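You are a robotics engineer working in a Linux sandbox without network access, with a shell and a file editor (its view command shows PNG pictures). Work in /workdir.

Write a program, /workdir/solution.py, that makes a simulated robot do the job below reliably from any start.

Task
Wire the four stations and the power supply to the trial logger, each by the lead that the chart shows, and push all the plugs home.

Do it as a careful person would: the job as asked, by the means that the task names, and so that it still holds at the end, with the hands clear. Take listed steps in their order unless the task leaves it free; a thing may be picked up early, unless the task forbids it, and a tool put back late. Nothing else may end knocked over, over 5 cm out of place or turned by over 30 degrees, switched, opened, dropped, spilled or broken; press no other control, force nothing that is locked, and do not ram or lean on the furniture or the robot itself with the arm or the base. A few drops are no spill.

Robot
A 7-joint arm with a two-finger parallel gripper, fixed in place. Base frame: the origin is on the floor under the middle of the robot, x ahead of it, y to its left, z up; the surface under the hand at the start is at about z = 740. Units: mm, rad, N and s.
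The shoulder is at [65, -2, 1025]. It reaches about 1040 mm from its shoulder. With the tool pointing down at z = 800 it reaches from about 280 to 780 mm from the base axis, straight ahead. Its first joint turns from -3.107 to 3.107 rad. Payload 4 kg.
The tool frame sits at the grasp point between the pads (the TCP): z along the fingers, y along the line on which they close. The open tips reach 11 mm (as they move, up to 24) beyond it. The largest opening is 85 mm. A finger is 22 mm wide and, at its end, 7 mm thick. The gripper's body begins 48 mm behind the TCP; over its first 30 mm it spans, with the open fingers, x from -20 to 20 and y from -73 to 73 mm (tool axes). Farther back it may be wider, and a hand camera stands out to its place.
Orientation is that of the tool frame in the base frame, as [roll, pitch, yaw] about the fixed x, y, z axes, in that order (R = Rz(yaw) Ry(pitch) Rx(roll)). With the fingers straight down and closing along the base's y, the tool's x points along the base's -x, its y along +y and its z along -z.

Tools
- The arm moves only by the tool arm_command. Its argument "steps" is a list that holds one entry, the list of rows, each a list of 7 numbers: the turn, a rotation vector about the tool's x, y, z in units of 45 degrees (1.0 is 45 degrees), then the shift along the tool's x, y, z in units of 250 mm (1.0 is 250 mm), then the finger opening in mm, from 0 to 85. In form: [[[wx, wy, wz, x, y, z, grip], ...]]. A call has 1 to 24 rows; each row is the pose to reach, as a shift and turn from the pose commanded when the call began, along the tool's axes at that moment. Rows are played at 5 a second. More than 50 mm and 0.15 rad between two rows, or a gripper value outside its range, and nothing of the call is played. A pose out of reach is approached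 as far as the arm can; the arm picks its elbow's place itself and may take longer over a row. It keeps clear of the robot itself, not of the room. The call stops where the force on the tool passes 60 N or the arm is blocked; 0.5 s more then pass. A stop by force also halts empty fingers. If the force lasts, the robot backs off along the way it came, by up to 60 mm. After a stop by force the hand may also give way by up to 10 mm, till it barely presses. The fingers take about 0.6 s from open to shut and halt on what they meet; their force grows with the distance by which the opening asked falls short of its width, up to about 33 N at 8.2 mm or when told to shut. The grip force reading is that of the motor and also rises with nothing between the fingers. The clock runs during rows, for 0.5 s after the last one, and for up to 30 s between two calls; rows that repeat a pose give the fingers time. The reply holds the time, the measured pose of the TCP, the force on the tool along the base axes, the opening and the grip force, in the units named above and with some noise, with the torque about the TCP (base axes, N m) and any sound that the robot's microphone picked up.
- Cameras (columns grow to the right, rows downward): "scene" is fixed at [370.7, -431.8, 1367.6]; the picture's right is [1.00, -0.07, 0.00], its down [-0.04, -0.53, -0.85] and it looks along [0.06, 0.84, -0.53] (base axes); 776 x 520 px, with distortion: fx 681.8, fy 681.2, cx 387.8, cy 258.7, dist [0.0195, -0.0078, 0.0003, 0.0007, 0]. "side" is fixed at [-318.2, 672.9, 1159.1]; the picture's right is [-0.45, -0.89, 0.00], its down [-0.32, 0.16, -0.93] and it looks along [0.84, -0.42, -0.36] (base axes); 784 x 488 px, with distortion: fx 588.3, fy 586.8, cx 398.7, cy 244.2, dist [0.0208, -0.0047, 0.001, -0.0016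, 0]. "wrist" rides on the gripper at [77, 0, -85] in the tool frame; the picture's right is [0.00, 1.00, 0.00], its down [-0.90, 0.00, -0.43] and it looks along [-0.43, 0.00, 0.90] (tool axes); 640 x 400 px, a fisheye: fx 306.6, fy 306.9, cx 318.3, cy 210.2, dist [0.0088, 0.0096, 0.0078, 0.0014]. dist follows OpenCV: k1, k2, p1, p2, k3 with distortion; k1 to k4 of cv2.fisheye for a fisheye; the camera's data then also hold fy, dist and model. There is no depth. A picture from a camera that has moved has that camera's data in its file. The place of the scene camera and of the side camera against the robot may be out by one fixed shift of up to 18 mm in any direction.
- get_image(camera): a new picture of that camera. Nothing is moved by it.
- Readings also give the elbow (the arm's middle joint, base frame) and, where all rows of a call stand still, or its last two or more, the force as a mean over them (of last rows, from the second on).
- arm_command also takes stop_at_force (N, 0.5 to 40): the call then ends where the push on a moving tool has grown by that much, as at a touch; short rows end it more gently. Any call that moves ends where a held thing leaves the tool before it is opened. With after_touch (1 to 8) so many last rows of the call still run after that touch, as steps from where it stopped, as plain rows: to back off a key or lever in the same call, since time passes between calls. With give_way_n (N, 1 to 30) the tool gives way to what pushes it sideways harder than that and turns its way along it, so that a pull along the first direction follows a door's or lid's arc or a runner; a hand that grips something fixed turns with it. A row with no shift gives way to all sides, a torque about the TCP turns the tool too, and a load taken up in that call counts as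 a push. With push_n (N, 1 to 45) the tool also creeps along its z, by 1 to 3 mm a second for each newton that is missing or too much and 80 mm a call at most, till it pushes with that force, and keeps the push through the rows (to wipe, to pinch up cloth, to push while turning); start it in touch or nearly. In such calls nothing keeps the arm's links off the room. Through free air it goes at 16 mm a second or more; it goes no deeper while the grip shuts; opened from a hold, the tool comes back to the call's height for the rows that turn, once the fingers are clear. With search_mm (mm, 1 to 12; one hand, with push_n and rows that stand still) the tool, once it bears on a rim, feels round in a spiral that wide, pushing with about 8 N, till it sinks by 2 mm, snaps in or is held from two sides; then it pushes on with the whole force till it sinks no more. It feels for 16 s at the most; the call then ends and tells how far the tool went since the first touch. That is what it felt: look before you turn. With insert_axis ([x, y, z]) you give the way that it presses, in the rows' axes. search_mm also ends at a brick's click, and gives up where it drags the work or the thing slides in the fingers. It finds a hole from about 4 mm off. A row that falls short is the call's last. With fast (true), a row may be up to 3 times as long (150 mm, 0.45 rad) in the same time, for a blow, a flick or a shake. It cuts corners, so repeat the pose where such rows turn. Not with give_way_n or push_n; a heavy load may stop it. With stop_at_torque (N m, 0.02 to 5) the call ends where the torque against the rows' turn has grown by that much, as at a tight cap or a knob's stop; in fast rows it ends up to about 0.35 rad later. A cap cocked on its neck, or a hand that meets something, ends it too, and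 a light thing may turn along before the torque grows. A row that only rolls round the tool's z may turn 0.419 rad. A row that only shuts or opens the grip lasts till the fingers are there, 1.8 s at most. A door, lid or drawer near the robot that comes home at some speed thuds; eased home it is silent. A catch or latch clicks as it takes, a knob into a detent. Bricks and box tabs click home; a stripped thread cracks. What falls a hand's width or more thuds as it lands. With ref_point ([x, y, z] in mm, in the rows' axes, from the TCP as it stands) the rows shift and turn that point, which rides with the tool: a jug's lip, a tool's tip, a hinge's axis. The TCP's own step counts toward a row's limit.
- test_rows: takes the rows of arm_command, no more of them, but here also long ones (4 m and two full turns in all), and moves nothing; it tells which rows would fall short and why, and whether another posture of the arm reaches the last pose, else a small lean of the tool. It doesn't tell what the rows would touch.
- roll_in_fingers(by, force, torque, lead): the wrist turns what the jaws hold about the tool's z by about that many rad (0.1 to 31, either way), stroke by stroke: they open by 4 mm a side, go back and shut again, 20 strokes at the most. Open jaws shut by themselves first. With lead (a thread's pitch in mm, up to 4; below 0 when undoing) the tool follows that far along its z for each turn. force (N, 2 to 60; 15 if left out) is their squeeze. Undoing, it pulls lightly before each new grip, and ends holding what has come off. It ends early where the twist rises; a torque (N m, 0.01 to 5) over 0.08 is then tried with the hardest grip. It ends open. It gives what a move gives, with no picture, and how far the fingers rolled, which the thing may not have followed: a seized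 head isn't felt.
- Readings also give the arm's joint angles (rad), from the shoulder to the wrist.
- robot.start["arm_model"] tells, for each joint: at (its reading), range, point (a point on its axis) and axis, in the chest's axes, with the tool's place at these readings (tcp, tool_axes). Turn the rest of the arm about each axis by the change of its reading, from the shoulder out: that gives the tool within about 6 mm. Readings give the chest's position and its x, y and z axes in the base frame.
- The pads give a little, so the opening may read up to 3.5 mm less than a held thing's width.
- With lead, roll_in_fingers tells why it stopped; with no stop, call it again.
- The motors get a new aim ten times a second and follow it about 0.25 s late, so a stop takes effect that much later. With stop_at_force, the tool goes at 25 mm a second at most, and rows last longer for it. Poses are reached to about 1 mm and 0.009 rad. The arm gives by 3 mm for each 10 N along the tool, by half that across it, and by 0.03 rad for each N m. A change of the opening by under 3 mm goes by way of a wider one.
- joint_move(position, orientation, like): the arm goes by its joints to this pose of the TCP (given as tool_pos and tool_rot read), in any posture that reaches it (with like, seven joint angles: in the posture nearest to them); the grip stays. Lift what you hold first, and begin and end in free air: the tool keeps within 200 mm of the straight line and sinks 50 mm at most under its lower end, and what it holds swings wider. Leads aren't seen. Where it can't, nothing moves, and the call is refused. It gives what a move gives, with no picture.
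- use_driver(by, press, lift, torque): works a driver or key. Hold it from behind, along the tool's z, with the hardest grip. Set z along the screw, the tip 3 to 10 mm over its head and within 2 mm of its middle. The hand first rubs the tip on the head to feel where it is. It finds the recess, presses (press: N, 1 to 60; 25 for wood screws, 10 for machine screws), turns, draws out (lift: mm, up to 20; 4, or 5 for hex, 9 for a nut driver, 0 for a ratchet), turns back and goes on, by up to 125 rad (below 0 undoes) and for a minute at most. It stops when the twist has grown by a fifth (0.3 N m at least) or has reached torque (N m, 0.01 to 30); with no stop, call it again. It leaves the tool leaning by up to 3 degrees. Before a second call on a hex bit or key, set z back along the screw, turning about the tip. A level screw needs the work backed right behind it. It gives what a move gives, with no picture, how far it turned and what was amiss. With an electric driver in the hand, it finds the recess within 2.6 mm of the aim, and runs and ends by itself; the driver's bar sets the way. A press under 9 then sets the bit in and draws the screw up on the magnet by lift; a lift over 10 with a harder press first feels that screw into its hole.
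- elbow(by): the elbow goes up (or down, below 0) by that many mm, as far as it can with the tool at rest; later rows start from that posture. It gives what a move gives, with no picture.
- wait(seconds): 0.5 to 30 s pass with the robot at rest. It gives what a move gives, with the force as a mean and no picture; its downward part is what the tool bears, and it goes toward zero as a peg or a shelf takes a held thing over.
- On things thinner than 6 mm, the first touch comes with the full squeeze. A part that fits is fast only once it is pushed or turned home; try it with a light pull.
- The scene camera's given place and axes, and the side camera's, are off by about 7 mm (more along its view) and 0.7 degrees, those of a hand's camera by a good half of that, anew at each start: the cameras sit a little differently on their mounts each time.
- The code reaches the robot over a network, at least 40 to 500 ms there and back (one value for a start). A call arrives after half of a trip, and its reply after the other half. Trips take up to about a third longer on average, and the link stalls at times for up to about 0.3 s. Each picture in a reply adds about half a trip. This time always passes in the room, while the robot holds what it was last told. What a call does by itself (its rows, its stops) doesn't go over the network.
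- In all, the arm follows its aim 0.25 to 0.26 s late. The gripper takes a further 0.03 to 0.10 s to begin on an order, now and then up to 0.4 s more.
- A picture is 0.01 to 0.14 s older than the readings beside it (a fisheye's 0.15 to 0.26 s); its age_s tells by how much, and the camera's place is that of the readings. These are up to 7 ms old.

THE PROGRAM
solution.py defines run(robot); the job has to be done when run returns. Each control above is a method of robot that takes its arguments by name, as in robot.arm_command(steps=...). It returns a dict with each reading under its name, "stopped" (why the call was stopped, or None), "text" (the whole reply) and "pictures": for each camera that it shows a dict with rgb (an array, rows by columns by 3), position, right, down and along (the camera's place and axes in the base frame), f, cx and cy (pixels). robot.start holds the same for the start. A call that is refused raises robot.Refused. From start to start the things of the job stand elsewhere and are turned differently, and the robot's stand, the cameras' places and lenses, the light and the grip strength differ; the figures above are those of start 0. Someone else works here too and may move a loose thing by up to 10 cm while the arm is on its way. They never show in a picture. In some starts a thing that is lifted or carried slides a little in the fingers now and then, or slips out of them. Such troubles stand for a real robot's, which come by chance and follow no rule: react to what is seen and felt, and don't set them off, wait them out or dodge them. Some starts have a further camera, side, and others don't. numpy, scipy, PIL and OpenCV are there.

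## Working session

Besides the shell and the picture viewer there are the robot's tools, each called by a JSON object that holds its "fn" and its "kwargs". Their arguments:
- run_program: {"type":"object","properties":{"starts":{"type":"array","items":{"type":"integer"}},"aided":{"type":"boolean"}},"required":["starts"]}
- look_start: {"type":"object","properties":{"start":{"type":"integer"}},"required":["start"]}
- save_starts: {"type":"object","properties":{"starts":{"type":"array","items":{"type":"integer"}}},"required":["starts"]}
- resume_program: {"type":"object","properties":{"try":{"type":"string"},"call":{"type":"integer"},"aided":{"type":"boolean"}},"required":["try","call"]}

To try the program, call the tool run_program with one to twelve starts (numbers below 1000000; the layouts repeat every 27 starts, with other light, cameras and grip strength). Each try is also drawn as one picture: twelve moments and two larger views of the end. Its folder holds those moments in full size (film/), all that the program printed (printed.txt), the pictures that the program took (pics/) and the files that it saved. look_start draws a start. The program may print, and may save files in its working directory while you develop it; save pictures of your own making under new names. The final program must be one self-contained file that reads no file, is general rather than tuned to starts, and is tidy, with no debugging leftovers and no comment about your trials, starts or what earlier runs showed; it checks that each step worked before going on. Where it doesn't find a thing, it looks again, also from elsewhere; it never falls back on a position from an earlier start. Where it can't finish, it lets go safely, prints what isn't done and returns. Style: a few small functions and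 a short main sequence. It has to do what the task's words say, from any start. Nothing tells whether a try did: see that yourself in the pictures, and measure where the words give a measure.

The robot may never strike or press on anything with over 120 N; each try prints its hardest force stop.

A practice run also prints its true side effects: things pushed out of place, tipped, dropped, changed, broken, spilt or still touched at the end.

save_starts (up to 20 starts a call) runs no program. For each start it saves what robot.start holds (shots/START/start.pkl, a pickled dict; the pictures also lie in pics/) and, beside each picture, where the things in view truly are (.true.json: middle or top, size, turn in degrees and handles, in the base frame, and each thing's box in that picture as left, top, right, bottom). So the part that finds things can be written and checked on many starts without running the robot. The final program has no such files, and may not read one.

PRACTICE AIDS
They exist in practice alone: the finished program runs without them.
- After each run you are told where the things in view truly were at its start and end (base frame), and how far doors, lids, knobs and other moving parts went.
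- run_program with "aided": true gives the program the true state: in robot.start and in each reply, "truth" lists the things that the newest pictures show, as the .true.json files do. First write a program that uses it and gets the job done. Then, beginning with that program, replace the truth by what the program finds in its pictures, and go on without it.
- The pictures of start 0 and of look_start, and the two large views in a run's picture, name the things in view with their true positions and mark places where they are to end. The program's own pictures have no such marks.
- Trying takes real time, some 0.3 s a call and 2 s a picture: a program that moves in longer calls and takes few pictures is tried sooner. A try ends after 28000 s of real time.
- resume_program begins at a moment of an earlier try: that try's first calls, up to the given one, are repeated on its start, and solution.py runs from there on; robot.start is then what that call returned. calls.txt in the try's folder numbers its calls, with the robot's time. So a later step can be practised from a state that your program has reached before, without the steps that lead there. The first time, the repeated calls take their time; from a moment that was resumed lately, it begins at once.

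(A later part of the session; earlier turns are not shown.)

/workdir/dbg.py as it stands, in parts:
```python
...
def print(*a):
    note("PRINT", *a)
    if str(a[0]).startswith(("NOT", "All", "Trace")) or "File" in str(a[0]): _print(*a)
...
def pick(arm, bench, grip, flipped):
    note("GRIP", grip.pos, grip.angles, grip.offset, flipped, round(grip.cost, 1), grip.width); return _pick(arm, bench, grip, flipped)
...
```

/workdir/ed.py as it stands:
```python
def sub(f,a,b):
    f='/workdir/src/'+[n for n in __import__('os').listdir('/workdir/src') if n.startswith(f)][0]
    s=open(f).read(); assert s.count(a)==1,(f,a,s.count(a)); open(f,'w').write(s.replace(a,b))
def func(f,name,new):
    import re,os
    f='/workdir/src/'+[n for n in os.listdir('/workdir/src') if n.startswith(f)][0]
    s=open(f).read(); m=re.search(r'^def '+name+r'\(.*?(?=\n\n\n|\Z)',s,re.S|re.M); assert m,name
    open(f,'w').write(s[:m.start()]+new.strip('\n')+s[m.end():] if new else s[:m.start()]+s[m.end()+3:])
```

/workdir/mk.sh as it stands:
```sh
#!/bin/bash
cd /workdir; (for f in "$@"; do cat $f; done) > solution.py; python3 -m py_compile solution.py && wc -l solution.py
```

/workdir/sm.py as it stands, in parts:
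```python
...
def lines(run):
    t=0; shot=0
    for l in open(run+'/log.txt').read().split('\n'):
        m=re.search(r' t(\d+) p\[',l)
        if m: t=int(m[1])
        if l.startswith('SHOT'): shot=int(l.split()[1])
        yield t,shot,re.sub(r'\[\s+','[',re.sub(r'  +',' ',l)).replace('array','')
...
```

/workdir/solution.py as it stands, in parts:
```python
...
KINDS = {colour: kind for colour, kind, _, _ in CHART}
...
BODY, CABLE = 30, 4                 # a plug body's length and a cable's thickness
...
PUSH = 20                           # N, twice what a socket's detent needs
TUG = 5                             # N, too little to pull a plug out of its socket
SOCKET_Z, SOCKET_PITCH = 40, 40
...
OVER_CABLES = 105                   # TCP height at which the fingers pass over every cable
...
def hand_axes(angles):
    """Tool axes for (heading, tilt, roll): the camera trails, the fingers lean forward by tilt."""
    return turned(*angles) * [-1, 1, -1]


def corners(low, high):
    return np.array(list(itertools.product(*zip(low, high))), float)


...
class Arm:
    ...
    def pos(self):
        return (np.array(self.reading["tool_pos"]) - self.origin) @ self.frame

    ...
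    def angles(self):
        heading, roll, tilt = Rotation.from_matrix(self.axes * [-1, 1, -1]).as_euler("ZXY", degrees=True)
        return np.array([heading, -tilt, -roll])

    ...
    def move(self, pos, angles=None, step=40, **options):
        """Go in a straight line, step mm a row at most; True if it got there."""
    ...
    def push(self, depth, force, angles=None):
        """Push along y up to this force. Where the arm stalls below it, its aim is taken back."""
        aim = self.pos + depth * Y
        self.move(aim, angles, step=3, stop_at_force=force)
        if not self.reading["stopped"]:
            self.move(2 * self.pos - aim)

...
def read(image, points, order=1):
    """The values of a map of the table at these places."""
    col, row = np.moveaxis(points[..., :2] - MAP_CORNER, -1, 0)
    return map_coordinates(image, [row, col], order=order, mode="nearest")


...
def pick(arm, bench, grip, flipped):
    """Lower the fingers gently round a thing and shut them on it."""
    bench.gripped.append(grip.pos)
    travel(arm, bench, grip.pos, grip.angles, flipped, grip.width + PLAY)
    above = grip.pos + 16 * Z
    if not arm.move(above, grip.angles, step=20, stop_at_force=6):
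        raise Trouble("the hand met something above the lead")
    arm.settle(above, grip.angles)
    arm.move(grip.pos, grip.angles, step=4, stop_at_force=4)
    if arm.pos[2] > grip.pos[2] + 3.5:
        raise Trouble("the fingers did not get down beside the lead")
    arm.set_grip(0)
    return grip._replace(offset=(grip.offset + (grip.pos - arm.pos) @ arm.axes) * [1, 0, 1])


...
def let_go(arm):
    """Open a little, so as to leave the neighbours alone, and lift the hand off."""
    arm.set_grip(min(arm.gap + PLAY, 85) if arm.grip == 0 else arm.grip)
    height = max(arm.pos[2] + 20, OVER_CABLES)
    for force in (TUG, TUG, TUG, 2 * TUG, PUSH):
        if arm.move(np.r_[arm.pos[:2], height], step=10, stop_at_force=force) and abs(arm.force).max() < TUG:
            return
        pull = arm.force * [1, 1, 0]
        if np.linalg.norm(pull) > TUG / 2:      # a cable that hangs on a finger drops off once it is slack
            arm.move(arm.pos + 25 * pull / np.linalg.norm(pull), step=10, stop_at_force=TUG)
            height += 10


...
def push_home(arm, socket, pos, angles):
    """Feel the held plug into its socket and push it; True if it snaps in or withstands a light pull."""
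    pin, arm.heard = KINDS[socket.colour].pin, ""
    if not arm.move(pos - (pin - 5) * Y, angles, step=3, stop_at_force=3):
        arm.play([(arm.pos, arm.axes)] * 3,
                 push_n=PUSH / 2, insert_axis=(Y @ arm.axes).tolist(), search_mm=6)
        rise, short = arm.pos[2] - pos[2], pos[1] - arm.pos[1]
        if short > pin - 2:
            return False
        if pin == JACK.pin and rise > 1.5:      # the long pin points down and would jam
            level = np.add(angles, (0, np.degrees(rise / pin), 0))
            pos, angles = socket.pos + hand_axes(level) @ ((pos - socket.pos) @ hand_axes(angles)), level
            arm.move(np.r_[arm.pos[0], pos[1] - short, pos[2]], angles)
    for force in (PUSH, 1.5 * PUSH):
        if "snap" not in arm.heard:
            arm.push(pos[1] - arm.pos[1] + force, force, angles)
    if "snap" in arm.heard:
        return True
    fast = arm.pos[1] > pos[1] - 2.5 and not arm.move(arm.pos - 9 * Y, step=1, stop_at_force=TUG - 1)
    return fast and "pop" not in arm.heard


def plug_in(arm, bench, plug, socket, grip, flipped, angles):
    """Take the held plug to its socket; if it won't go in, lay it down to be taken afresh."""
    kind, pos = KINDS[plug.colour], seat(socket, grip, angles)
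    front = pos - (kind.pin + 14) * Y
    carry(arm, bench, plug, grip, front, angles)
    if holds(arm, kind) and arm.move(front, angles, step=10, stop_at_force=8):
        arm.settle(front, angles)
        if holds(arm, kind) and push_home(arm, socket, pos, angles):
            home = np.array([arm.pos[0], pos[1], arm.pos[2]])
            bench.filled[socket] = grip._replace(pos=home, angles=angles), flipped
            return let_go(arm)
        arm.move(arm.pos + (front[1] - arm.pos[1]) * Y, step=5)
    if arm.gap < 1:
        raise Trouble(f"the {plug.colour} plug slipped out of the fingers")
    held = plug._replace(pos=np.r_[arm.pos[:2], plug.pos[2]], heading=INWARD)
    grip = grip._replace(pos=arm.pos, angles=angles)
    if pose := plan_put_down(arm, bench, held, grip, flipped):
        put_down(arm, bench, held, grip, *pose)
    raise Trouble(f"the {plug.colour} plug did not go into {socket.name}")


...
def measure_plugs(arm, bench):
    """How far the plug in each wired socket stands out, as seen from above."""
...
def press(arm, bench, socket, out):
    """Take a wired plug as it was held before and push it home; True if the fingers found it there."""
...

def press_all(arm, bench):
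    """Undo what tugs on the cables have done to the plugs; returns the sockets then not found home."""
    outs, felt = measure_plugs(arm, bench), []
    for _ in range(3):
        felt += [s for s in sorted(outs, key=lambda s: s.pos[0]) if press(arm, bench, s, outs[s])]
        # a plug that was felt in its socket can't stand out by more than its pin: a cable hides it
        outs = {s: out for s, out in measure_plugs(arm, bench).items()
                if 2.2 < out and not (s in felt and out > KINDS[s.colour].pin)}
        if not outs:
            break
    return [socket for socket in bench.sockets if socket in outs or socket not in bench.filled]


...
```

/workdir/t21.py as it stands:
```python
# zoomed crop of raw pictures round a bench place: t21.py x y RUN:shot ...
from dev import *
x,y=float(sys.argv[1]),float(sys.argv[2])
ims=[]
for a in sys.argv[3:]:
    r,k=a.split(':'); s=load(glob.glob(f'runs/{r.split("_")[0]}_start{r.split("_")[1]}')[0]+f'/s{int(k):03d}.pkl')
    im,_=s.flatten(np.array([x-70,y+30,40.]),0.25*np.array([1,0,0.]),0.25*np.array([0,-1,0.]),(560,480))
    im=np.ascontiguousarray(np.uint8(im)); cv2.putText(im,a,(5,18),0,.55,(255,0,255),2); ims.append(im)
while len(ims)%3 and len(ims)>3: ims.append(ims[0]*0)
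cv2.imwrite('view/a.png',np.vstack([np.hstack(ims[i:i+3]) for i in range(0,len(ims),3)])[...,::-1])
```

```bash
cd /workdir && cat > t22.py <<'EOF'
# blocked presses
import sys,re,glob,numpy as np
from sm import lines
def P(l): return [np.array(x.split(),float) for x in re.search(r' p\[(.*?)\] a\[(.*?)\] F\[(.*?)\]',l).groups()]
n=0
for f in sorted(sum([glob.glob(a) for a in ['runs/02[23478]_start*','runs/01[5-8]_start*']],[])):
    try: L=[l for _,_,l in lines(f)]
    except Exception: continue
    for i,l in enumerate(L):
        w=l.split(' ')[0]
        if l.startswith('GRIP'): g=l
        if w.startswith('set_grip<let_go<press'):
            n+=1
            if 'push' not in L[i-1].split(' ')[0] and 'move<press' not in L[i-1].split(' ')[0]:
                print(f[5:],g[5:70].replace('np.float64',''),'|',L[i-1].split(' ')[0][:22],*P(L[i-1]))
print(n)
EOF
python3 t22.py
```

```text
024_start425 [-38.7 -24.3 61.3] (90, (15.0), 0) [-2.6 -0. 23.1] Fals | move<pick<pick<press [-38.1 -24.5  67. ] [90.2 15.   0.3] [ 0.3 -0.7  1.5]
024_start425 [1.2 -28.4 62.2] (90, (15.0), 0) [-2.3 -0. 23. ] False  | move<pick<pick<press [  2.  -29.3  74. ] [90.1 14.8 -0.3] [ 0.7 -1.3  1.5]
024_start425 [42. -21.1 61.7] (90, (8.0), 0) [-2.4 0. 21. ] True 0.2 | move<pick<pick<press [ 41.7 -21.7  71.5] [89.8  7.8  0.2] [ 0.6 -0.6  1.2]
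024_start425 [81.4 -22.8 60.3] (90, (15.0), 0) [-1.7 0. 20.7] True 0 | move<pick<pick<press [ 82.7 -23.1  70.5] [90.3 15.  -0.1] [ 0.4 -1.   1.7]
024_start425 [42. -21.1 61.7] (90, (8.0), 0) [-2.4 0. 21. ] True 0.2 | move<pick<pick<press [ 41.9 -21.4  70.4] [89.9  7.6 -0.1] [ 0.6 -0.1  2.8]
024_start425 [1.2 -27.9 62.2] (90, (15.0), 0) [-2.3 -0. 23. ] False  | move<pick<pick<press [  1.6 -28.5  73.5] [89.9 15.2  0.3] [ 1.6 -1.2  2. ]
024_start425 [42. -21.1 61.7] (90, (8.0), 0) [-2.4 0. 21. ] True 0.2 | move<pick<pick<press [ 41.7 -23.1  70.5] [89.9  8.1 -0. ] [ 0.3 -1.1  2.2]
028_start437 [391.4 47.6 58.8] (90, (8.0), 25) [-1.7 0. 19.7] True 0 | move<pick<pick<press [391.  46.  68.] [90.   7.9 25. ] [-0.6  0.3  0.1]
028_start451 [38.1 -24.9 63.3] (90, (15.0), 0) [-1.5 0. 24.1] True 0 | move<pick<pick<press [ 37.1 -24.6  67.5] [89.9 15.2  0.1] [0.3 0.7 1.8]
512
```

```bash
cd /workdir && python3 t21.py 391 70 028_437:45 028_437:52 && ls runs/028_start437/s04*.pkl && python3 sm.py runs/028_start437 600 700 2>&1 | grep -E "SHOT|OUT"
```

```text
runs/028_start437/s040.pkl
runs/028_start437/s041.pkl
runs/028_start437/s042.pkl
runs/028_start437/s043.pkl
runs/028_start437/s044.pkl
runs/028_start437/s045.pkl
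runs/028_start437/s046.pkl
runs/028_start437/s047.pkl
runs/028_start437/s048.pkl
runs/028_start437/s049.pkl
SHOT 42 look<find_loose
SHOT 43 look<find_loose
SHOT 44 look<inspect<inspect
SHOT 45 look<measure_plugs<press_all
OUT POWER -2.8901769364489573
SHOT 46 look<measure_plugs<press_all
OUT READER 0.1059292892683531
SHOT 47 look<measure_plugs<press_all
OUT FORCE -1.1682691524546407
SHOT 48 look<measure_plugs<press_all
OUT DC IN -1.6413443114863089
OUT DATA -0.6413443114863089
OUT CH 3 -1.6413443114863089
SHOT 49 look<measure_plugs<press_all
OUT CH 1 -1.116805917886222
OUT CH 2 -1.116805917886222
SHOT 50 look<measure_plugs<press_all
OUT ROTARY -1.1855315406862603
SHOT 51 look<measure_plugs<press_all
OUT TOUCH -1.7002613998825824
```

View /workdir/view/a.png

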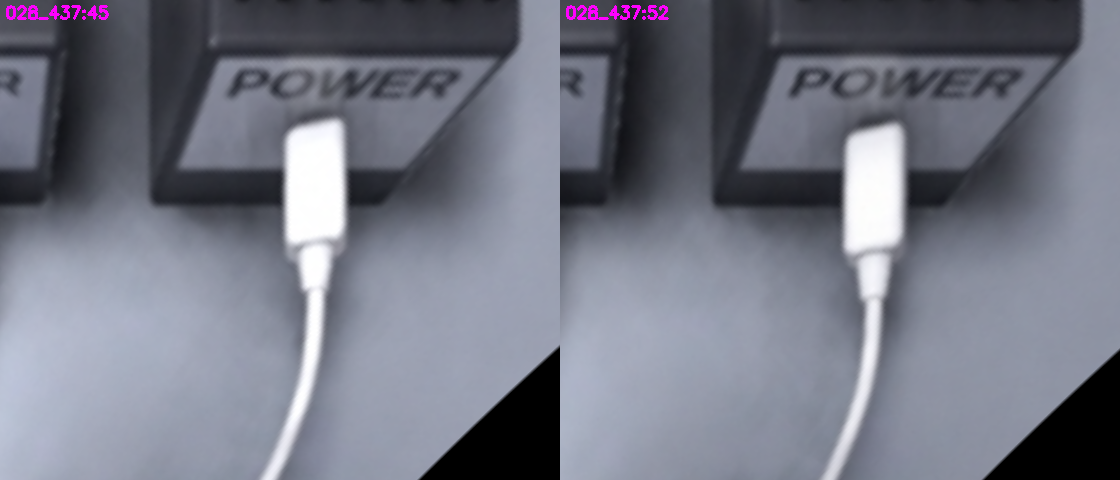

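```bash
cd /workdir && cat ed.py && cat > p29.py <<'EOF'
from ed import *
sub('a','''def corners(low, high):''','''def upward(angles):
    """The steepest way up along the faces of the fingers."""
    closing = hand_axes(angles)[:, 1]
    return (Z - closing[2] * closing) / (1 - closing[2] ** 2)


def corners(low, high):''')
sub('e','''    above = grip.pos + 16 * Z
''','''    above = grip.pos + 16 * (upward(grip.angles) if grip.pos[2] > SOCKET_Z else Z)
''')
sub('e','''    height = max(arm.pos[2] + 20, OVER_CABLES)
''','''    height = max(arm.pos[2] + 20, OVER_CABLES)
    if abs(arm.angles[2]) > 15:
        arm.move(arm.pos + 12 * upward(arm.angles), step=4, stop_at_force=TUG)
''')
sub('e','''        if "snap" not in arm.heard:
            arm.push(pos[1] - arm.pos[1] + force, force, angles)
    if "snap" in arm.heard:
        return True
''','''        arm.push(pos[1] - arm.pos[1] + force, force, angles)
        if "snap" in arm.heard:
            return True
''')
sub('e','''            home = np.array([arm.pos[0], pos[1], arm.pos[2]])
''','''            home = np.array([(arm.pos[0] + pos[0]) / 2, pos[1], arm.pos[2]])
''')
func('e','press','''def press(arm, bench, socket, out, room):
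    """Take a wired plug as it was held before and push it home; True if the fingers found it there."""
    grip, flipped = bench.filled[socket]
    out, found = out if 0 < out < KINDS[socket.colour].pin else 0, False
    with contextlib.suppress(Trouble):
        pick(arm, bench, grip._replace(pos=grip.pos - out * Y, width=grip.width + room), flipped)
        if found := arm.gap > CABLE + 2:
            arm.push(out + 20, PUSH)
        else:
            del bench.filled[socket]
    let_go(arm)
    return found
''')
func('e','press_all','''def press_all(arm, bench):
    """Undo what tugs on the cables have done to the plugs; returns the sockets then not found home."""
    outs, felt = measure_plugs(arm, bench), []
    for room in (3, 0, 5):
        felt += [s for s in sorted(outs, key=lambda s: s.pos[0]) if press(arm, bench, s, outs[s], room)]
        # a plug that was felt in its socket can't stand out by more than its pin: a cable hides it
        outs = {s: out for s, out in measure_plugs(arm, bench).items()
                if s not in felt or 2.2 < out < KINDS[s.colour].pin}
        if not outs:
            break
    return [socket for socket in bench.sockets if socket in outs or socket not in bench.filled]
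''')
EOF
python3 p29.py && diff -r src src_v5; ./mk.sh src/*.py dbg.py; python3 -c "import ast;ast.parse(open('solution.py').read())"
```

```text
def sub(f,a,b):
    f='/workdir/src/'+[n for n in __import__('os').listdir('/workdir/src') if n.startswith(f)][0]
    s=open(f).read(); assert s.count(a)==1,(f,a,s.count(a)); open(f,'w').write(s.replace(a,b))
def func(f,name,new):
    import re,os
    f='/workdir/src/'+[n for n in os.listdir('/workdir/src') if n.startswith(f)][0]
    s=open(f).read(); m=re.search(r'^def '+name+r'\(.*?(?=\n\n\n|\Z)',s,re.S|re.M); assert m,name
    open(f,'w').write(s[:m.start()]+new.strip('\n')+s[m.end():] if new else s[:m.start()]+s[m.end()+3:])
diff -r src/a_base.py src_v5/a_base.py
95,100d94
< def upward(angles):
<     """The steepest way up along the faces of the fingers."""
<     closing = hand_axes(angles)[:, 1]
<     return (Z - closing[2] * closing) / (1 - closing[2] ** 2)
< 
< 
diff -r src/e_work.py src_v5/e_work.py
85c85
<     above = grip.pos + 16 * (upward(grip.angles) if grip.pos[2] > SOCKET_Z else Z)
---
>     above = grip.pos + 16 * Z
133,134d132
<     if abs(arm.angles[2]) > 15:
<         arm.move(arm.pos + 12 * upward(arm.angles), step=4, stop_at_force=TUG)
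166,168c164,167
<         arm.push(pos[1] - arm.pos[1] + force, force, angles)
<         if "snap" in arm.heard:
<             return True
---
>         if "snap" not in arm.heard:
>             arm.push(pos[1] - arm.pos[1] + force, force, angles)
>     if "snap" in arm.heard:
>         return True
181c180
<             home = np.array([(arm.pos[0] + pos[0]) / 2, pos[1], arm.pos[2]])
---
>             home = np.array([arm.pos[0], pos[1], arm.pos[2]])
266c265
< def press(arm, bench, socket, out, room):
---
> def press(arm, bench, socket, out):
271c270
<         pick(arm, bench, grip._replace(pos=grip.pos - out * Y, width=grip.width + room), flipped)
---
>         pick(arm, bench, grip._replace(pos=grip.pos - out * Y), flipped)
283,284c282,283
<     for room in (3, 0, 5):
<         felt += [s for s in sorted(outs, key=lambda s: s.pos[0]) if press(arm, bench, s, outs[s], room)]
---
>     for _ in range(3):
>         felt += [s for s in sorted(outs, key=lambda s: s.pos[0]) if press(arm, bench, s, outs[s])]
287c286
<                 if s not in felt or 2.2 < out < KINDS[s.colour].pin}
---
>                 if 2.2 < out and not (s in felt and out > KINDS[s.colour].pin)}
1269 solution.py
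```

{"fn": "run_program", "kwargs": {"starts": [451,437,461,465,467,470,471,474,476,478,482,484]}}

```text
start 451: the program ran to its end; ended at 1144 s after 471 calls; force stops 0; side effects: none; picture: runs/029_start451/film.png
truly, at the start (base frame, mm): red lead middle [276.0, 544.0, 742.0]; red plug middle [370.0, 415.0, 747.0], turned -138.0 degrees; red plug middle [396.0, 440.0, 747.0], turned -138.0 degrees; yellow lead middle [390.0, 479.0, 744.0]; yellow plug middle [462.0, 342.0, 747.0], turned -115.0 degrees; yellow plug middle [477.0, 375.0, 747.0], turned -115.0 degrees; green lead middle [196.0, 475.0, 742.0]; green plug middle [310.0, 363.0, 747.0], turned -128.0 degrees; green plug middle [332.0, 391.0, 747.0], turned -128.0 degrees; blue lead middle [625.0, 105.0, 744.0]; blue plug middle [489.0, 179.0, 746.0], turned 57.0 degrees; blue plug middle [519.0, 197.0, 747.0], turned 61.0 degrees; white lead middle [590.0, 97.0, 743.0]; white plug middle [554.0, 240.0, 747.0], turned 13.0 degrees; white plug middle [591.0, 246.0, 747.0], turned 13.0 degrees
truly, at the end (base frame, mm): red lead middle [298.0, 454.0, 756.0]; red plug middle [344.0, 634.0, 780.0], turned -45.0 degrees; red plug middle [456.0, 428.0, 780.0], turned -45.0 degrees; yellow lead middle [337.0, 411.0, 762.0]; yellow plug middle [415.0, 564.0, 780.0], turned -45.0 degrees; yellow plug middle [484.0, 399.0, 780.0], turned -45.0 degrees; green lead middle [523.0, 204.0, 758.0]; green plug middle [702.0, 277.0, 780.0], turned -44.0 degrees; green plug middle [513.0, 371.0, 780.0], turned -45.0 degrees; blue lead middle [646.0, 187.0, 765.0]; blue plug middle [534.0, 335.0, 780.0], turned -44.0 degrees; blue plug middle [765.0, 199.0, 780.0], turned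 -45.0 degrees; white lead middle [623.0, 132.0, 758.0]; white plug middle [562.0, 307.0, 781.0], turned -44.0 degrees; white plug middle [836.0, 128.0, 780.0], turned -45.0 degrees; wiring chart middle [785.0, 602.0, 873.0], turned -28.0 degrees
All ten plugs are home.

start 437: the program ran to its end; ended at 862 s after 374 calls; force stops 0; side effects: none; picture: runs/029_start437/film.png
truly, at the start (base frame, mm): red lead middle [370.0, 466.0, 742.0]; red plug middle [455.0, 331.0, 747.0], turned -141.0 degrees; red plug middle [483.0, 353.0, 747.0], turned -141.0 degrees; yellow lead middle [349.0, 606.0, 742.0]; yellow plug middle [424.0, 465.0, 747.0], turned -145.0 degrees; yellow plug middle [453.0, 486.0, 747.0], turned -145.0 degrees; green lead middle [321.0, 418.0, 742.0]; green plug middle [394.0, 276.0, 747.0], turned -146.0 degrees; green plug middle [424.0, 296.0, 747.0], turned -146.0 degrees; blue lead middle [604.0, 61.0, 744.0]; blue plug middle [487.0, 163.0, 746.0], turned 48.0 degrees; blue plug middle [519.0, 171.0, 746.0], turned 52.0 degrees; white lead middle [591.0, 125.0, 742.0]; white plug middle [509.0, 249.0, 747.0], turned 26.0 degrees; white plug middle [543.0, 264.0, 747.0], turned 29.0 degrees
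truly, at the end (base frame, mm): red lead middle [337.0, 423.0, 756.0]; red plug middle [380.0, 599.0, 780.0], turned -45.0 degrees; red plug middle [491.0, 392.0, 780.0], turned -45.0 degrees; yellow lead middle [365.0, 360.0, 755.0]; yellow plug middle [520.0, 364.0, 780.0], turned -45.0 degrees; yellow plug middle [450.0, 528.0, 780.0], turned -45.0 degrees; green lead middle [558.0, 169.0, 759.0]; green plug middle [737.0, 242.0, 780.0], turned -45.0 degrees; green plug middle [548.0, 336.0, 780.0], turned -45.0 degrees; blue lead middle [607.0, 130.0, 757.0]; blue plug middle [569.0, 300.0, 780.0], turned -45.0 degrees; blue plug middle [800.0, 163.0, 780.0], turned -45.0 degrees; white lead middle [685.0, 107.0, 763.0]; white plug middle [597.0, 272.0, 780.0], turned -44.0 degrees; white plug middle [871.0, 93.0, 780.0], turned -45.0 degrees; wiring chart middle [782.0, 602.0, 873.0], turned -46.0 degrees
All ten plugs are home.

start 461: the program ran to its end; ended at 1271 s after 512 calls; force stops 0; side effects: none; picture: runs/029_start461/film.png
truly, at the start (base frame, mm): red lead middle [368.0, 348.0, 742.0]; red plug middle [480.0, 236.0, 747.0], turned -129.0 degrees; red plug middle [502.0, 264.0, 747.0], turned -129.0 degrees; yellow lead middle [307.0, 492.0, 742.0]; yellow plug middle [419.0, 380.0, 747.0], turned -129.0 degrees; yellow plug middle [442.0, 408.0, 747.0], turned -129.0 degrees; green lead middle [282.0, 292.0, 742.0]; green plug middle [404.0, 189.0, 747.0], turned -124.0 degrees; green plug middle [424.0, 219.0, 747.0], turned -124.0 degrees; blue lead middle [642.0, -14.0, 742.0]; blue plug middle [519.0, 69.0, 746.0], turned 49.0 degrees; blue plug middle [543.0, 96.0, 746.0], turned 49.0 degrees; white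 lead middle [700.0, 75.0, 742.0]; white plug middle [567.0, 141.0, 747.0], turned 57.0 degrees; white plug middle [587.0, 171.0, 747.0], turned 57.0 degrees
truly, at the end (base frame, mm): red lead middle [337.0, 353.0, 756.0]; red plug middle [380.0, 528.0, 780.0], turned -45.0 degrees; red plug middle [491.0, 322.0, 780.0], turned -45.0 degrees; yellow lead middle [365.0, 289.0, 755.0]; yellow plug middle [520.0, 293.0, 780.0], turned -45.0 degrees; yellow plug middle [450.0, 458.0, 780.0], turned -45.0 degrees; green lead middle [562.0, 98.0, 758.0]; green plug middle [737.0, 171.0, 780.0], turned -45.0 degrees; green plug middle [548.0, 265.0, 780.0], turned -45.0 degrees; blue lead middle [595.0, 66.0, 759.0]; blue plug middle [569.0, 229.0, 780.0], turned -45.0 degrees; blue plug middle [800.0, 93.0, 781.0], turned -45.0 degrees; white lead middle [662.0, 22.0, 757.0]; white plug middle [597.0, 201.0, 780.0], turned -45.0 degrees; white plug middle [871.0, 22.0, 780.0], turned -44.0 degrees; wiring chart middle [747.0, 521.0, 873.0], turned -49.0 degrees
All ten plugs are home.

start 465: the program ran to its end; ended at 986 s after 413 calls; force stops 0; side effects: none; picture: runs/029_start465/film.png
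truly, at the start (base frame, mm): red lead middle [388.0, 362.0, 742.0]; red plug middle [488.0, 242.0, 747.0], turned -140.0 degrees; red plug middle [516.0, 265.0, 747.0], turned -140.0 degrees; yellow lead middle [308.0, 513.0, 742.0]; yellow plug middle [411.0, 392.0, 747.0], turned -133.0 degrees; yellow plug middle [436.0, 418.0, 747.0], turned -133.0 degrees; green lead middle [259.0, 339.0, 742.0]; green plug middle [378.0, 233.0, 747.0], turned -125.0 degrees; green plug middle [399.0, 262.0, 747.0], turned -125.0 degrees; blue lead middle [594.0, 72.0, 742.0]; blue plug middle [469.0, 139.0, 746.0], turned 69.0 degrees; blue plug middle [482.0, 173.0, 746.0], turned 69.0 degrees; white lead middle [699.0, 41.0, 742.0]; white plug middle [583.0, 134.0, 747.0], turned 44.0 degrees; white plug middle [608.0, 159.0, 747.0], turned 44.0 degrees
truly, at the end (base frame, mm): red lead middle [332.0, 329.0, 757.0]; red plug middle [491.0, 322.0, 780.0], turned -45.0 degrees; red plug middle [380.0, 528.0, 780.0], turned -45.0 degrees; yellow lead middle [360.0, 297.0, 757.0]; yellow plug middle [520.0, 294.0, 780.0], turned -46.0 degrees; yellow plug middle [450.0, 458.0, 780.0], turned -45.0 degrees; green lead middle [557.0, 99.0, 759.0]; green plug middle [737.0, 171.0, 780.0], turned -45.0 degrees; green plug middle [548.0, 265.0, 780.0], turned -45.0 degrees; blue lead middle [660.0, 93.0, 774.0]; blue plug middle [569.0, 229.0, 780.0], turned -45.0 degrees; blue plug middle [800.0, 93.0, 780.0], turned -45.0 degrees; white lead middle [694.0, 38.0, 774.0]; white plug middle [597.0, 201.0, 780.0], turned -45.0 degrees; white plug middle [871.0, 22.0, 780.0], turned -45.0 degrees; two-way radio middle [506.0, 930.0, 832.0], turned -35.0 degrees
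All ten plugs are home.

start 467: the program ran to its end; ended at 1040 s after 417 calls; force stops 0; side effects: none; picture: runs/029_start467/film.png
truly, at the start (base frame, mm): red lead middle [298.0, 385.0, 742.0]; red plug middle [392.0, 257.0, 747.0], turned -137.0 degrees; red plug middle [419.0, 281.0, 747.0], turned -137.0 degrees; yellow lead middle [248.0, 533.0, 742.0]; yellow plug middle [330.0, 397.0, 747.0], turned -142.0 degrees; yellow plug middle [358.0, 419.0, 747.0], turned -142.0 degrees; green lead middle [242.0, 306.0, 742.0]; green plug middle [355.0, 193.0, 747.0], turned -128.0 degrees; green plug middle [377.0, 222.0, 747.0], turned -128.0 degrees; blue lead middle [541.0, 15.0, 742.0]; blue plug middle [423.0, 105.0, 746.0], turned 46.0 degrees; blue plug middle [448.0, 131.0, 746.0], turned 46.0 degrees; white lead middle [600.0, 127.0, 742.0]; white plug middle [461.0, 179.0, 747.0], turned 62.0 degrees; white plug middle [478.0, 211.0, 747.0], turned 62.0 degrees; wiring chart middle [623.0, 563.0, 873.0], turned -55.0 degrees
truly, at the end (base frame, mm): red lead middle [267.0, 352.0, 756.0]; red plug middle [309.0, 528.0, 780.0], turned -45.0 degrees; red plug middle [421.0, 322.0, 780.0], turned -45.0 degrees; yellow lead middle [294.0, 289.0, 755.0]; yellow plug middle [449.0, 294.0, 780.0], turned -46.0 degrees; yellow plug middle [380.0, 458.0, 780.0], turned -45.0 degrees; green lead middle [487.0, 99.0, 757.0]; green plug middle [666.0, 171.0, 780.0], turned -45.0 degrees; green plug middle [477.0, 265.0, 780.0], turned -45.0 degrees; blue lead middle [535.0, 65.0, 757.0]; blue plug middle [498.0, 229.0, 780.0], turned -45.0 degrees; blue plug middle [729.0, 93.0, 781.0], turned -45.0 degrees; white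 lead middle [654.0, 68.0, 757.0]; white plug middle [800.0, 22.0, 780.0], turned -44.0 degrees; white plug middle [527.0, 201.0, 780.0], turned -45.0 degrees; wiring chart middle [623.0, 563.0, 873.0], turned -55.0 degrees
All ten plugs are home.

start 470: the program ran to its end; ended at 1257 s after 490 calls; force stops 0; side effects: none; picture: runs/029_start470/film.png
truly, at the start (base frame, mm): red lead middle [303.0, 349.0, 752.0]; red plug middle [414.0, 238.0, 747.0], turned -153.0 degrees; red plug middle [443.0, 270.0, 747.0], turned -145.0 degrees; yellow lead middle [222.0, 510.0, 742.0]; yellow plug middle [340.0, 404.0, 747.0], turned -125.0 degrees; yellow plug middle [361.0, 433.0, 747.0], turned -125.0 degrees; green lead middle [247.0, 340.0, 743.0]; green plug middle [333.0, 205.0, 747.0], turned -138.0 degrees; green plug middle [358.0, 229.0, 747.0], turned -135.0 degrees; blue lead middle [635.0, 6.0, 743.0]; blue plug middle [492.0, 45.0, 746.0], turned 68.0 degrees; blue plug middle [505.0, 74.0, 746.0], turned 62.0 degrees; white lead middle [671.0, 44.0, 743.0]; white plug middle [540.0, 110.0, 747.0], turned 58.0 degrees; white plug middle [556.0, 142.0, 747.0], turned 54.0 degrees
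truly, at the end (base frame, mm): red lead middle [262.0, 333.0, 756.0]; red plug middle [421.0, 322.0, 780.0], turned -45.0 degrees; red plug middle [309.0, 528.0, 780.0], turned -45.0 degrees; yellow lead middle [293.0, 291.0, 756.0]; yellow plug middle [449.0, 294.0, 780.0], turned -45.0 degrees; yellow plug middle [380.0, 458.0, 780.0], turned -45.0 degrees; green lead middle [485.0, 101.0, 758.0]; green plug middle [666.0, 171.0, 780.0], turned -45.0 degrees; green plug middle [477.0, 265.0, 780.0], turned -45.0 degrees; blue lead middle [538.0, 58.0, 756.0]; blue plug middle [498.0, 229.0, 780.0], turned -45.0 degrees; blue plug middle [729.0, 93.0, 780.0], turned -45.0 degrees; white lead middle [591.0, 21.0, 757.0]; white plug middle [527.0, 201.0, 780.0], turned -45.0 degrees; white plug middle [800.0, 22.0, 780.0], turned -45.0 degrees; wiring chart middle [656.0, 529.0, 873.0], turned -55.0 degrees
All ten plugs are home.

start 471: the program ran to its end; ended at 1325 s after 497 calls; force stops 0; side effects: none; picture: runs/029_start471/film.png
truly, at the start (base frame, mm): red lead middle [337.0, 435.0, 743.0]; red plug middle [418.0, 299.0, 747.0], turned -143.0 degrees; red plug middle [447.0, 320.0, 747.0], turned -143.0 degrees; yellow lead middle [237.0, 573.0, 742.0]; yellow plug middle [340.0, 451.0, 747.0], turned -133.0 degrees; yellow plug middle [365.0, 478.0, 747.0], turned -133.0 degrees; green lead middle [277.0, 413.0, 742.0]; green plug middle [333.0, 264.0, 747.0], turned -153.0 degrees; green plug middle [365.0, 280.0, 747.0], turned -153.0 degrees; blue lead middle [592.0, 27.0, 742.0]; blue plug middle [493.0, 138.0, 746.0], turned 35.0 degrees; blue plug middle [522.0, 158.0, 746.0], turned 35.0 degrees; white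 lead middle [584.0, 135.0, 742.0]; white plug middle [478.0, 242.0, 747.0], turned 24.0 degrees; white plug middle [511.0, 257.0, 747.0], turned 24.0 degrees
truly, at the end (base frame, mm): red lead middle [360.0, 420.0, 777.0]; red plug middle [421.0, 392.0, 780.0], turned -44.0 degrees; red plug middle [309.0, 599.0, 780.0], turned -45.0 degrees; yellow lead middle [290.0, 366.0, 755.0]; yellow plug middle [449.0, 364.0, 780.0], turned -45.0 degrees; yellow plug middle [380.0, 528.0, 780.0], turned -45.0 degrees; green lead middle [486.0, 170.0, 758.0]; green plug middle [666.0, 242.0, 780.0], turned -45.0 degrees; green plug middle [477.0, 336.0, 780.0], turned -45.0 degrees; blue lead middle [536.0, 131.0, 758.0]; blue plug middle [498.0, 300.0, 780.0], turned -45.0 degrees; blue plug middle [729.0, 163.0, 781.0], turned -45.0 degrees; white lead middle [610.0, 117.0, 760.0]; white plug middle [800.0, 93.0, 780.0], turned -44.0 degrees; white plug middle [527.0, 272.0, 780.0], turned -45.0 degrees; wiring chart middle [602.0, 596.0, 873.0], turned -51.0 degrees
NOT DONE: no plug is found home in CH 1

start 474: the program ran to its end; ended at 989 s after 365 calls; force stops 0; side effects: none; picture: runs/029_start474/film.png
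truly, at the start (base frame, mm): red lead middle [288.0, 376.0, 743.0]; red plug middle [389.0, 252.0, 747.0], turned -137.0 degrees; red plug middle [412.0, 279.0, 747.0], turned -135.0 degrees; yellow lead middle [282.0, 521.0, 742.0]; yellow plug middle [352.0, 384.0, 747.0], turned -157.0 degrees; yellow plug middle [385.0, 398.0, 747.0], turned -157.0 degrees; green lead middle [282.0, 329.0, 743.0]; green plug middle [350.0, 184.0, 747.0], turned -149.0 degrees; green plug middle [381.0, 205.0, 747.0], turned -146.0 degrees; blue lead middle [511.0, -21.0, 741.0]; blue plug middle [423.0, 99.0, 746.0], turned 29.0 degrees; blue plug middle [455.0, 117.0, 746.0], turned 29.0 degrees; white lead middle [607.0, 87.0, 742.0]; white plug middle [482.0, 167.0, 747.0], turned 50.0 degrees; white plug middle [506.0, 195.0, 747.0], turned 50.0 degrees
truly, at the end (base frame, mm): red lead middle [263.0, 348.0, 756.0]; red plug middle [309.0, 528.0, 780.0], turned -44.0 degrees; red plug middle [421.0, 322.0, 780.0], turned -45.0 degrees; yellow lead middle [301.0, 280.0, 757.0]; yellow plug middle [449.0, 293.0, 780.0], turned -44.0 degrees; yellow plug middle [380.0, 458.0, 780.0], turned -45.0 degrees; green lead middle [462.0, 130.0, 758.0]; green plug middle [666.0, 171.0, 780.0], turned -45.0 degrees; green plug middle [477.0, 265.0, 780.0], turned -45.0 degrees; blue lead middle [536.0, 60.0, 757.0]; blue plug middle [498.0, 230.0, 780.0], turned -45.0 degrees; blue plug middle [729.0, 93.0, 780.0], turned -45.0 degrees; white lead middle [646.0, 50.0, 760.0]; white plug middle [800.0, 22.0, 780.0], turned -45.0 degrees; white plug middle [527.0, 201.0, 781.0], turned -44.0 degrees; two-way radio middle [435.0, 930.0, 832.0], turned -35.0 degrees
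All ten plugs are home.

start 476: the program ran to its end; ended at 910 s after 355 calls; force stops 0; side effects: none; picture: runs/029_start476/film.png
truly, at the start (base frame, mm): red lead middle [334.0, 405.0, 743.0]; red plug middle [427.0, 281.0, 747.0], turned -144.0 degrees; red plug middle [458.0, 300.0, 747.0], turned -137.0 degrees; yellow lead middle [319.0, 533.0, 742.0]; yellow plug middle [419.0, 409.0, 747.0], turned -135.0 degrees; yellow plug middle [444.0, 435.0, 747.0], turned -135.0 degrees; green lead middle [290.0, 395.0, 743.0]; green plug middle [354.0, 243.0, 747.0], turned -150.0 degrees; green plug middle [380.0, 270.0, 747.0], turned -156.0 degrees; blue lead middle [575.0, 24.0, 743.0]; blue plug middle [468.0, 122.0, 746.0], turned 40.0 degrees; blue plug middle [490.0, 150.0, 746.0], turned 36.0 degrees; white lead middle [620.0, 36.0, 743.0]; white plug middle [539.0, 161.0, 747.0], turned 33.0 degrees; white plug middle [571.0, 175.0, 747.0], turned 26.0 degrees
truly, at the end (base frame, mm): red lead middle [332.0, 349.0, 756.0]; red plug middle [380.0, 528.0, 780.0], turned -45.0 degrees; red plug middle [491.0, 322.0, 780.0], turned -45.0 degrees; yellow lead middle [365.0, 288.0, 756.0]; yellow plug middle [520.0, 293.0, 780.0], turned -45.0 degrees; yellow plug middle [450.0, 458.0, 780.0], turned -45.0 degrees; green lead middle [542.0, 115.0, 757.0]; green plug middle [737.0, 171.0, 780.0], turned -45.0 degrees; green plug middle [548.0, 265.0, 780.0], turned -45.0 degrees; blue lead middle [637.0, 88.0, 763.0]; blue plug middle [569.0, 229.0, 780.0], turned -45.0 degrees; blue plug middle [800.0, 93.0, 780.0], turned -45.0 degrees; white lead middle [665.0, 21.0, 756.0]; white plug middle [597.0, 201.0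, 780.0], turned -45.0 degrees; white plug middle [871.0, 22.0, 780.0], turned -45.0 degrees; wiring chart middle [765.0, 549.0, 873.0], turned -61.0 degrees
All ten plugs are home.

start 478: the program ran to its end; ended at 920 s after 374 calls; force stops 0; side effects: none; picture: runs/029_start478/film.png
truly, at the start (base frame, mm): red lead middle [276.0, 544.0, 742.0]; red plug middle [370.0, 415.0, 747.0], turned -138.0 degrees; red plug middle [396.0, 440.0, 747.0], turned -138.0 degrees; yellow lead middle [390.0, 479.0, 744.0]; yellow plug middle [462.0, 342.0, 747.0], turned -115.0 degrees; yellow plug middle [477.0, 375.0, 747.0], turned -115.0 degrees; green lead middle [196.0, 475.0, 742.0]; green plug middle [310.0, 363.0, 747.0], turned -128.0 degrees; green plug middle [332.0, 391.0, 747.0], turned -128.0 degrees; blue lead middle [625.0, 105.0, 744.0]; blue plug middle [489.0, 179.0, 746.0], turned 57.0 degrees; blue plug middle [519.0, 197.0, 747.0], turned 61.0 degrees; white lead middle [590.0, 97.0, 743.0]; white plug middle [554.0, 240.0, 747.0], turned 13.0 degrees; white plug middle [591.0, 246.0, 747.0], turned 13.0 degrees
truly, at the end (base frame, mm): red lead middle [297.0, 455.0, 758.0]; red plug middle [344.0, 634.0, 780.0], turned -45.0 degrees; red plug middle [456.0, 428.0, 780.0], turned -45.0 degrees; yellow lead middle [365.0, 490.0, 759.0]; yellow plug middle [415.0, 564.0, 780.0], turned -45.0 degrees; yellow plug middle [484.0, 400.0, 780.0], turned -46.0 degrees; green lead middle [522.0, 205.0, 758.0]; green plug middle [701.0, 277.0, 780.0], turned -45.0 degrees; green plug middle [513.0, 371.0, 780.0], turned -45.0 degrees; blue lead middle [660.0, 187.0, 766.0]; blue plug middle [533.0, 336.0, 780.0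], turned -45.0 degrees; blue plug middle [765.0, 199.0, 780.0], turned -45.0 degrees; white lead middle [625.0, 131.0, 758.0]; white plug middle [562.0, 307.0, 780.0], turned -44.0 degrees; white plug middle [836.0, 129.0, 780.0], turned -45.0 degrees; wiring chart middle [785.0, 602.0, 873.0], turned -28.0 degrees
All ten plugs are home.

start 482: the program ran to its end; ended at 952 s after 376 calls; force stops 0; side effects: none; picture: runs/029_start482/film.png
truly, at the start (base frame, mm): red lead middle [272.0, 409.0, 742.0]; red plug middle [363.0, 284.0, 747.0], turned -146.0 degrees; red plug middle [393.0, 304.0, 747.0], turned -146.0 degrees; yellow lead middle [241.0, 549.0, 742.0]; yellow plug middle [331.0, 418.0, 747.0], turned -139.0 degrees; yellow plug middle [358.0, 441.0, 747.0], turned -139.0 degrees; green lead middle [193.0, 376.0, 742.0]; green plug middle [282.0, 244.0, 747.0], turned -139.0 degrees; green plug middle [309.0, 268.0, 747.0], turned -139.0 degrees; blue lead middle [496.0, 47.0, 742.0]; blue plug middle [378.0, 138.0, 746.0], turned 45.0 degrees; blue plug middle [404.0, 163.0, 746.0], turned 45.0 degrees; white lead middle [529.0, 124.0, 742.0]; white plug middle [414.0, 218.0, 747.0], turned 44.0 degrees; white plug middle [439.0, 243.0, 747.0], turned 44.0 degrees
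truly, at the end (base frame, mm): red lead middle [232.0, 391.0, 755.0]; red plug middle [274.0, 564.0, 780.0], turned -45.0 degrees; red plug middle [385.0, 357.0, 780.0], turned -45.0 degrees; yellow lead middle [259.0, 324.0, 755.0]; yellow plug middle [414.0, 329.0, 780.0], turned -45.0 degrees; yellow plug middle [344.0, 493.0, 780.0], turned -45.0 degrees; green lead middle [452.0, 134.0, 757.0]; green plug middle [631.0, 206.0, 780.0], turned -45.0 degrees; green plug middle [442.0, 300.0, 780.0], turned -45.0 degrees; blue lead middle [559.0, 125.0, 765.0]; blue plug middle [463.0, 265.0, 780.0], turned -45.0 degrees; blue plug middle [694.0, 128.0, 780.0], turned -45.0 degrees; white lead middle [556.0, 57.0, 756.0]; white plug middle [491.0, 237.0, 780.0], turned -45.0 degrees; white plug middle [765.0, 58.0, 780.0], turned -45.0 degrees; two-way radio middle [400.0, 965.0, 832.0], turned -35.0 degrees
All ten plugs are home.

start 484: the program ran to its end; ended at 917 s after 361 calls; force stops 0; side effects: none; picture: runs/029_start484/film.png
truly, at the start (base frame, mm): red lead middle [254.0, 466.0, 742.0]; red plug middle [362.0, 349.0, 747.0], turned -131.0 degrees; red plug middle [385.0, 376.0, 747.0], turned -131.0 degrees; yellow lead middle [279.0, 590.0, 742.0]; yellow plug middle [366.0, 456.0, 747.0], turned -140.0 degrees; yellow plug middle [394.0, 479.0, 747.0], turned -140.0 degrees; green lead middle [226.0, 396.0, 742.0]; green plug middle [330.0, 275.0, 747.0], turned -133.0 degrees; green plug middle [354.0, 301.0, 747.0], turned -133.0 degrees; blue lead middle [526.0, 96.0, 742.0]; blue plug middle [413.0, 193.0, 746.0], turned 42.0 degrees; blue plug middle [440.0, 217.0, 746.0], turned 42.0 degrees; white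 lead middle [681.0, 143.0, 742.0]; white plug middle [537.0, 180.0, 747.0], turned 69.0 degrees; white plug middle [550.0, 213.0, 747.0], turned 69.0 degrees
truly, at the end (base frame, mm): red lead middle [257.0, 401.0, 758.0]; red plug middle [421.0, 392.0, 780.0], turned -45.0 degrees; red plug middle [309.0, 599.0, 780.0], turned -45.0 degrees; yellow lead middle [288.0, 370.0, 758.0]; yellow plug middle [449.0, 364.0, 780.0], turned -45.0 degrees; yellow plug middle [380.0, 528.0, 780.0], turned -45.0 degrees; green lead middle [487.0, 169.0, 758.0]; green plug middle [666.0, 242.0, 780.0], turned -45.0 degrees; green plug middle [477.0, 336.0, 780.0], turned -45.0 degrees; blue lead middle [568.0, 160.0, 765.0]; blue plug middle [498.0, 300.0, 780.0], turned -45.0 degrees; blue plug middle [729.0, 164.0, 780.0], turned -45.0 degrees; white lead middle [592.0, 92.0, 757.0]; white plug middle [527.0, 272.0, 780.0], turned -45.0 degrees; white plug middle [800.0, 93.0, 780.0], turned -45.0 degrees; wiring chart middle [699.0, 526.0, 873.0], turned -25.0 degrees
All ten plugs are home.
```

```bash
cd /workdir; python3 sm.py runs/029_start* 2>&1 | cut -c1-260 | head -150; sed -i "s/'runs\/02\[23478\]_start\*','runs\/01\[5-8\]_start\*'/'runs\/029_start*','runs\/03*_start*'/" t22.py; python3 t22.py
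```

```text
== 029_start437 wP[8,0] wl[15,-7] bl bR gF[15,-7] gl[15,7] rT[15,-7] rl[15,7] yl[15,-7] 
   552s yR #40(-148,73,74,0.87) G2,0 L55 => yellow brought into the open yR[15,7] OUT POWER -3.85560 #45 OUT POWER -3.90250 #52 
    => All tens are home. 861s
== 029_start451 wP[15,-7] bl[15,7] bR[15,7] 
   237s wl #23(62,-26,143,0.65) G29,0 L11 => white is not rightly in the fingers (gap 3.4 mm) 
   266s wl #26(63,-27,144,0.64) G2,0 L103 => white brought into the open wl[15,7] gF[8,0] rT[15,-7] yR[15,-7] gl[15,7] rl[15,-7] 
   633s yl #48(-56,-28,-159,0.66) => will try again: there is no room to take hold of the yellow lead 
   651s yl #52(-57,-28,-159,0.68) => will try again: there is no room to take hold of the yellow lead 
   667s yl #56(-56,-28,-159,0.67) => will try again: there is no room to take hold of the yellow lead 
   683s yl #60(-56,-27,-160,0.67) => will try again: there is no room to take hold of the yellow lead 
   701s yl #64(-56,-28,-159,0.67) => will try again: there is no room to take hold of the yellow lead 
   718s yl #68(-56,-27,-160,0.67) => will try again: there is no room to take hold of the yellow lead 
   736s yl #72(-56,-28,-159,0.67) => will try again: there is no room to take hold of the yellow lead 
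   754s yl #76(-56,-27,-159,0.66) => will try again: there is no room to take hold of the yellow lead 
   772s yl => yellow lead hauled in yl[15,7] 
    => All tens are home. 1143s
== 029_start461 wP[15,13] wl[15,-7] bl[15,7] 
   233s bR #22(67,-59,140,0.82) => will try again: there is no room to take hold of the blue lead 
   256s bR #26(67,-60,140,0.85) => will try again: there is no room to take hold of the blue lead gF[15,-7] 
   338s bR #34(60,-34,-73,0.56) => will try again: there is no room to take hold of the blue lead rT[15,-7] gl[15,-7] rl[15,7] 
   516s bR #49(58,-32,112,0.56) => will try again: there is no room to take hold of the blue lead yl[15,-7] 
   616s yR #60(-137,71,69,0.83) G10,0 L55 => yellow brought into the open yR[15,-7] 
   740s bR #71(58,-31,119,0.57) => will try again: there is no room to take hold of the blue lead 
   770s bR #77(58,-31,116,0.56) => will try again: there is no room to take hold of the blue lead 
   816s bR #86(58,-31,112,0.56) => will try again: there is no room to take hold of the blue lead 
   871s bR #96(60,-35,-71,0.56) => will try again: there is no room to take hold of the blue lead 
   926s bR => blue lead hauled in bR[15,7] 
    => All tens are home. 1269s
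== 029_start465 wP[15,-7] wl[15,-7] bl[8,0] bR[15,7] gF[15,-7] rl[15,-7] 
   400s gl #32(-109,-90,165,0.71) G2,0 L43 => green brought into the open 
   452s rT #36(-32,-27,3,0.89) G2,0 L85 => red brought into the open 
   512s gl #40(-132,-108,163,0.88) G8,0 L33 => green brought into the open rT[15,7] gl[15,-7] yl[15,-7] 
   700s yR #53(-160,66,77,0.86) G2,0 L43 => yellow brought into the open yR[15,-7] OUT POWER inf #58 
    => All tens are home. 985s
== 029_start467 wP[15,-7] wl[8,13] bl[15,7] 
   238s bR #23(73,-119,-174,0.8) G15,0 => fingers did not get down beside the lead 
   270s bR #26(73,-118,-175,0.73) G2,0 L43 => blue brought into the open bR[15,7] gF[15,-7] gl[15,7] rT[15,-7] rl[15,-7] yl[15,-7] 
   671s yR #49(-147,80,80,0.84) G10,0 L61 => yellow brought into the open yR[15,7] 
    => All tens are home. 1039s
== 029_start470 wP[15,-7] bR[15,-7] bl[15,7] wl[15,7] gF[15,-7] 
   379s rl #28(80,-202,-34,0.5) G2,0 L43 => red brought into the open yl[15,-7] yR[15,7] 
   565s rT #38(21,-95,-141,0.72) G8,19 => red did not go into TOUCH 
   646s gl #41(-2,-59,108,0.52) G2,0 L79 => green brought into the open gl[15,-7] rT[15,-7] 
   806s rl #51(-35,-54,-127,0.48) => will try again: there is no room to take hold of the red lead 
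   825s rl #55(-34,-54,-124,0.47) => will try again: there is no room to take hold of the red lead 
   844s rl #59(-36,-57,-127,0.47) => will try again: there is no room to take hold of the red lead 
   863s rl #63(-34,-55,-125,0.48) => will try again: there is no room to take hold of the red lead 
   885s rl #67(-38,-58,-130,0.45) => will try again: there is no room to take hold of the red lead 
   905s rl #71(-29,-45,63,0.58) G2,0 L127 => red brought into the open rl[15,7] OUT FORCE -7.67907 #78 OUT DATA -6.641947 #79 OUT FORCE -8.17050 #86 OUT DATA -7.162483 #87 
    => All tens are home. 1256s
== 029_start471 wP[15,7] wl[15,-7] bl[15,7] 
   244s bR #23(153,-72,106,0.82) G2,0 L43 => blue brought into the open bR[15,-7] gF[15,-7] rl[15,-7] rT[8,-19] 
   526s gl #39(36,-59,108,0.55) G2,0 L97 => green brought into the open gl[15,-7] yR[15,-13] 
   723s yl #49(-72,-44,34,0.47) G2,0 L67 => yellow brought into the open yl[15,-7] OUT CH 1 9.7149298 #58 OUT CH 1 36.760034 #59 OUT CH 1 10.751943 #66 OUT CH 1 6.7455430 #67 OUT CH 1 12.244019 #74 OUT CH 1 7.7405196 #75 OUT CH 1 11.778201 #82 OUT CH 1 8.23199
    => NOT DONE: no is found home in CH 1 1325s
== 029_start474 wP[15,7] wl[8,19] bl[15,7] bR[15,7] gF[15,7] gl[15,-7] rl[15,-13] rT yl[15,-7] 
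   602s yR #41(-144,66,59,0.85) G2,0 L43 => yellow brought into the open yR[15,-7] 
    => All tens are home. 987s
== 029_start476 wP wl[15,-7] bl[8,0] bR[15,-7] gF[15,-7] gl[8,-19] rT[15,-7] rl[15,-7] yl[8,0] 
   601s yR #41(-147,78,71,0.83) G2,0 L43 => yellow brought into the open yR[15,7] 
    => All tens are home. 909s
== 029_start478 wP[15,-7] bl[15,7] bR[15,-7] 
   234s wl #22(61,-27,146,0.54) G2,0 L91 => white brought into the open wl[15,7] gF[15,-7] rT[15,-7] yR[15,-7] gl[15,-7] yl[8,-19] rl[15,7] 
    => All tens are home. 919s
== 029_start482 wP[15,7] wl[15,-7] bl[8,0] bR[15,7] gF[15,-7] gl[15,7] rT[15,-7] rl[15,-7] yl[15,-7] 
   566s yR #40(-138,74,68,0.84) G10,0 L55 => yellow brought into the open yR[15,-7] 
    => All tens are home. 951s
== 029_start484 wP[15,7] wl[15,-7] bl[15,7] bR[8,0] gF[15,-7] gl[15,-7] rT[15,-13] rl[15,-7] yl[15,-7] 
   554s yR #40(-147,63,73,0.85) G2,0 L49 => yellow brought into the open yR[15,-7] OUT FORCE -5.71451 #47 
    => All tens are home. 916s
122
```

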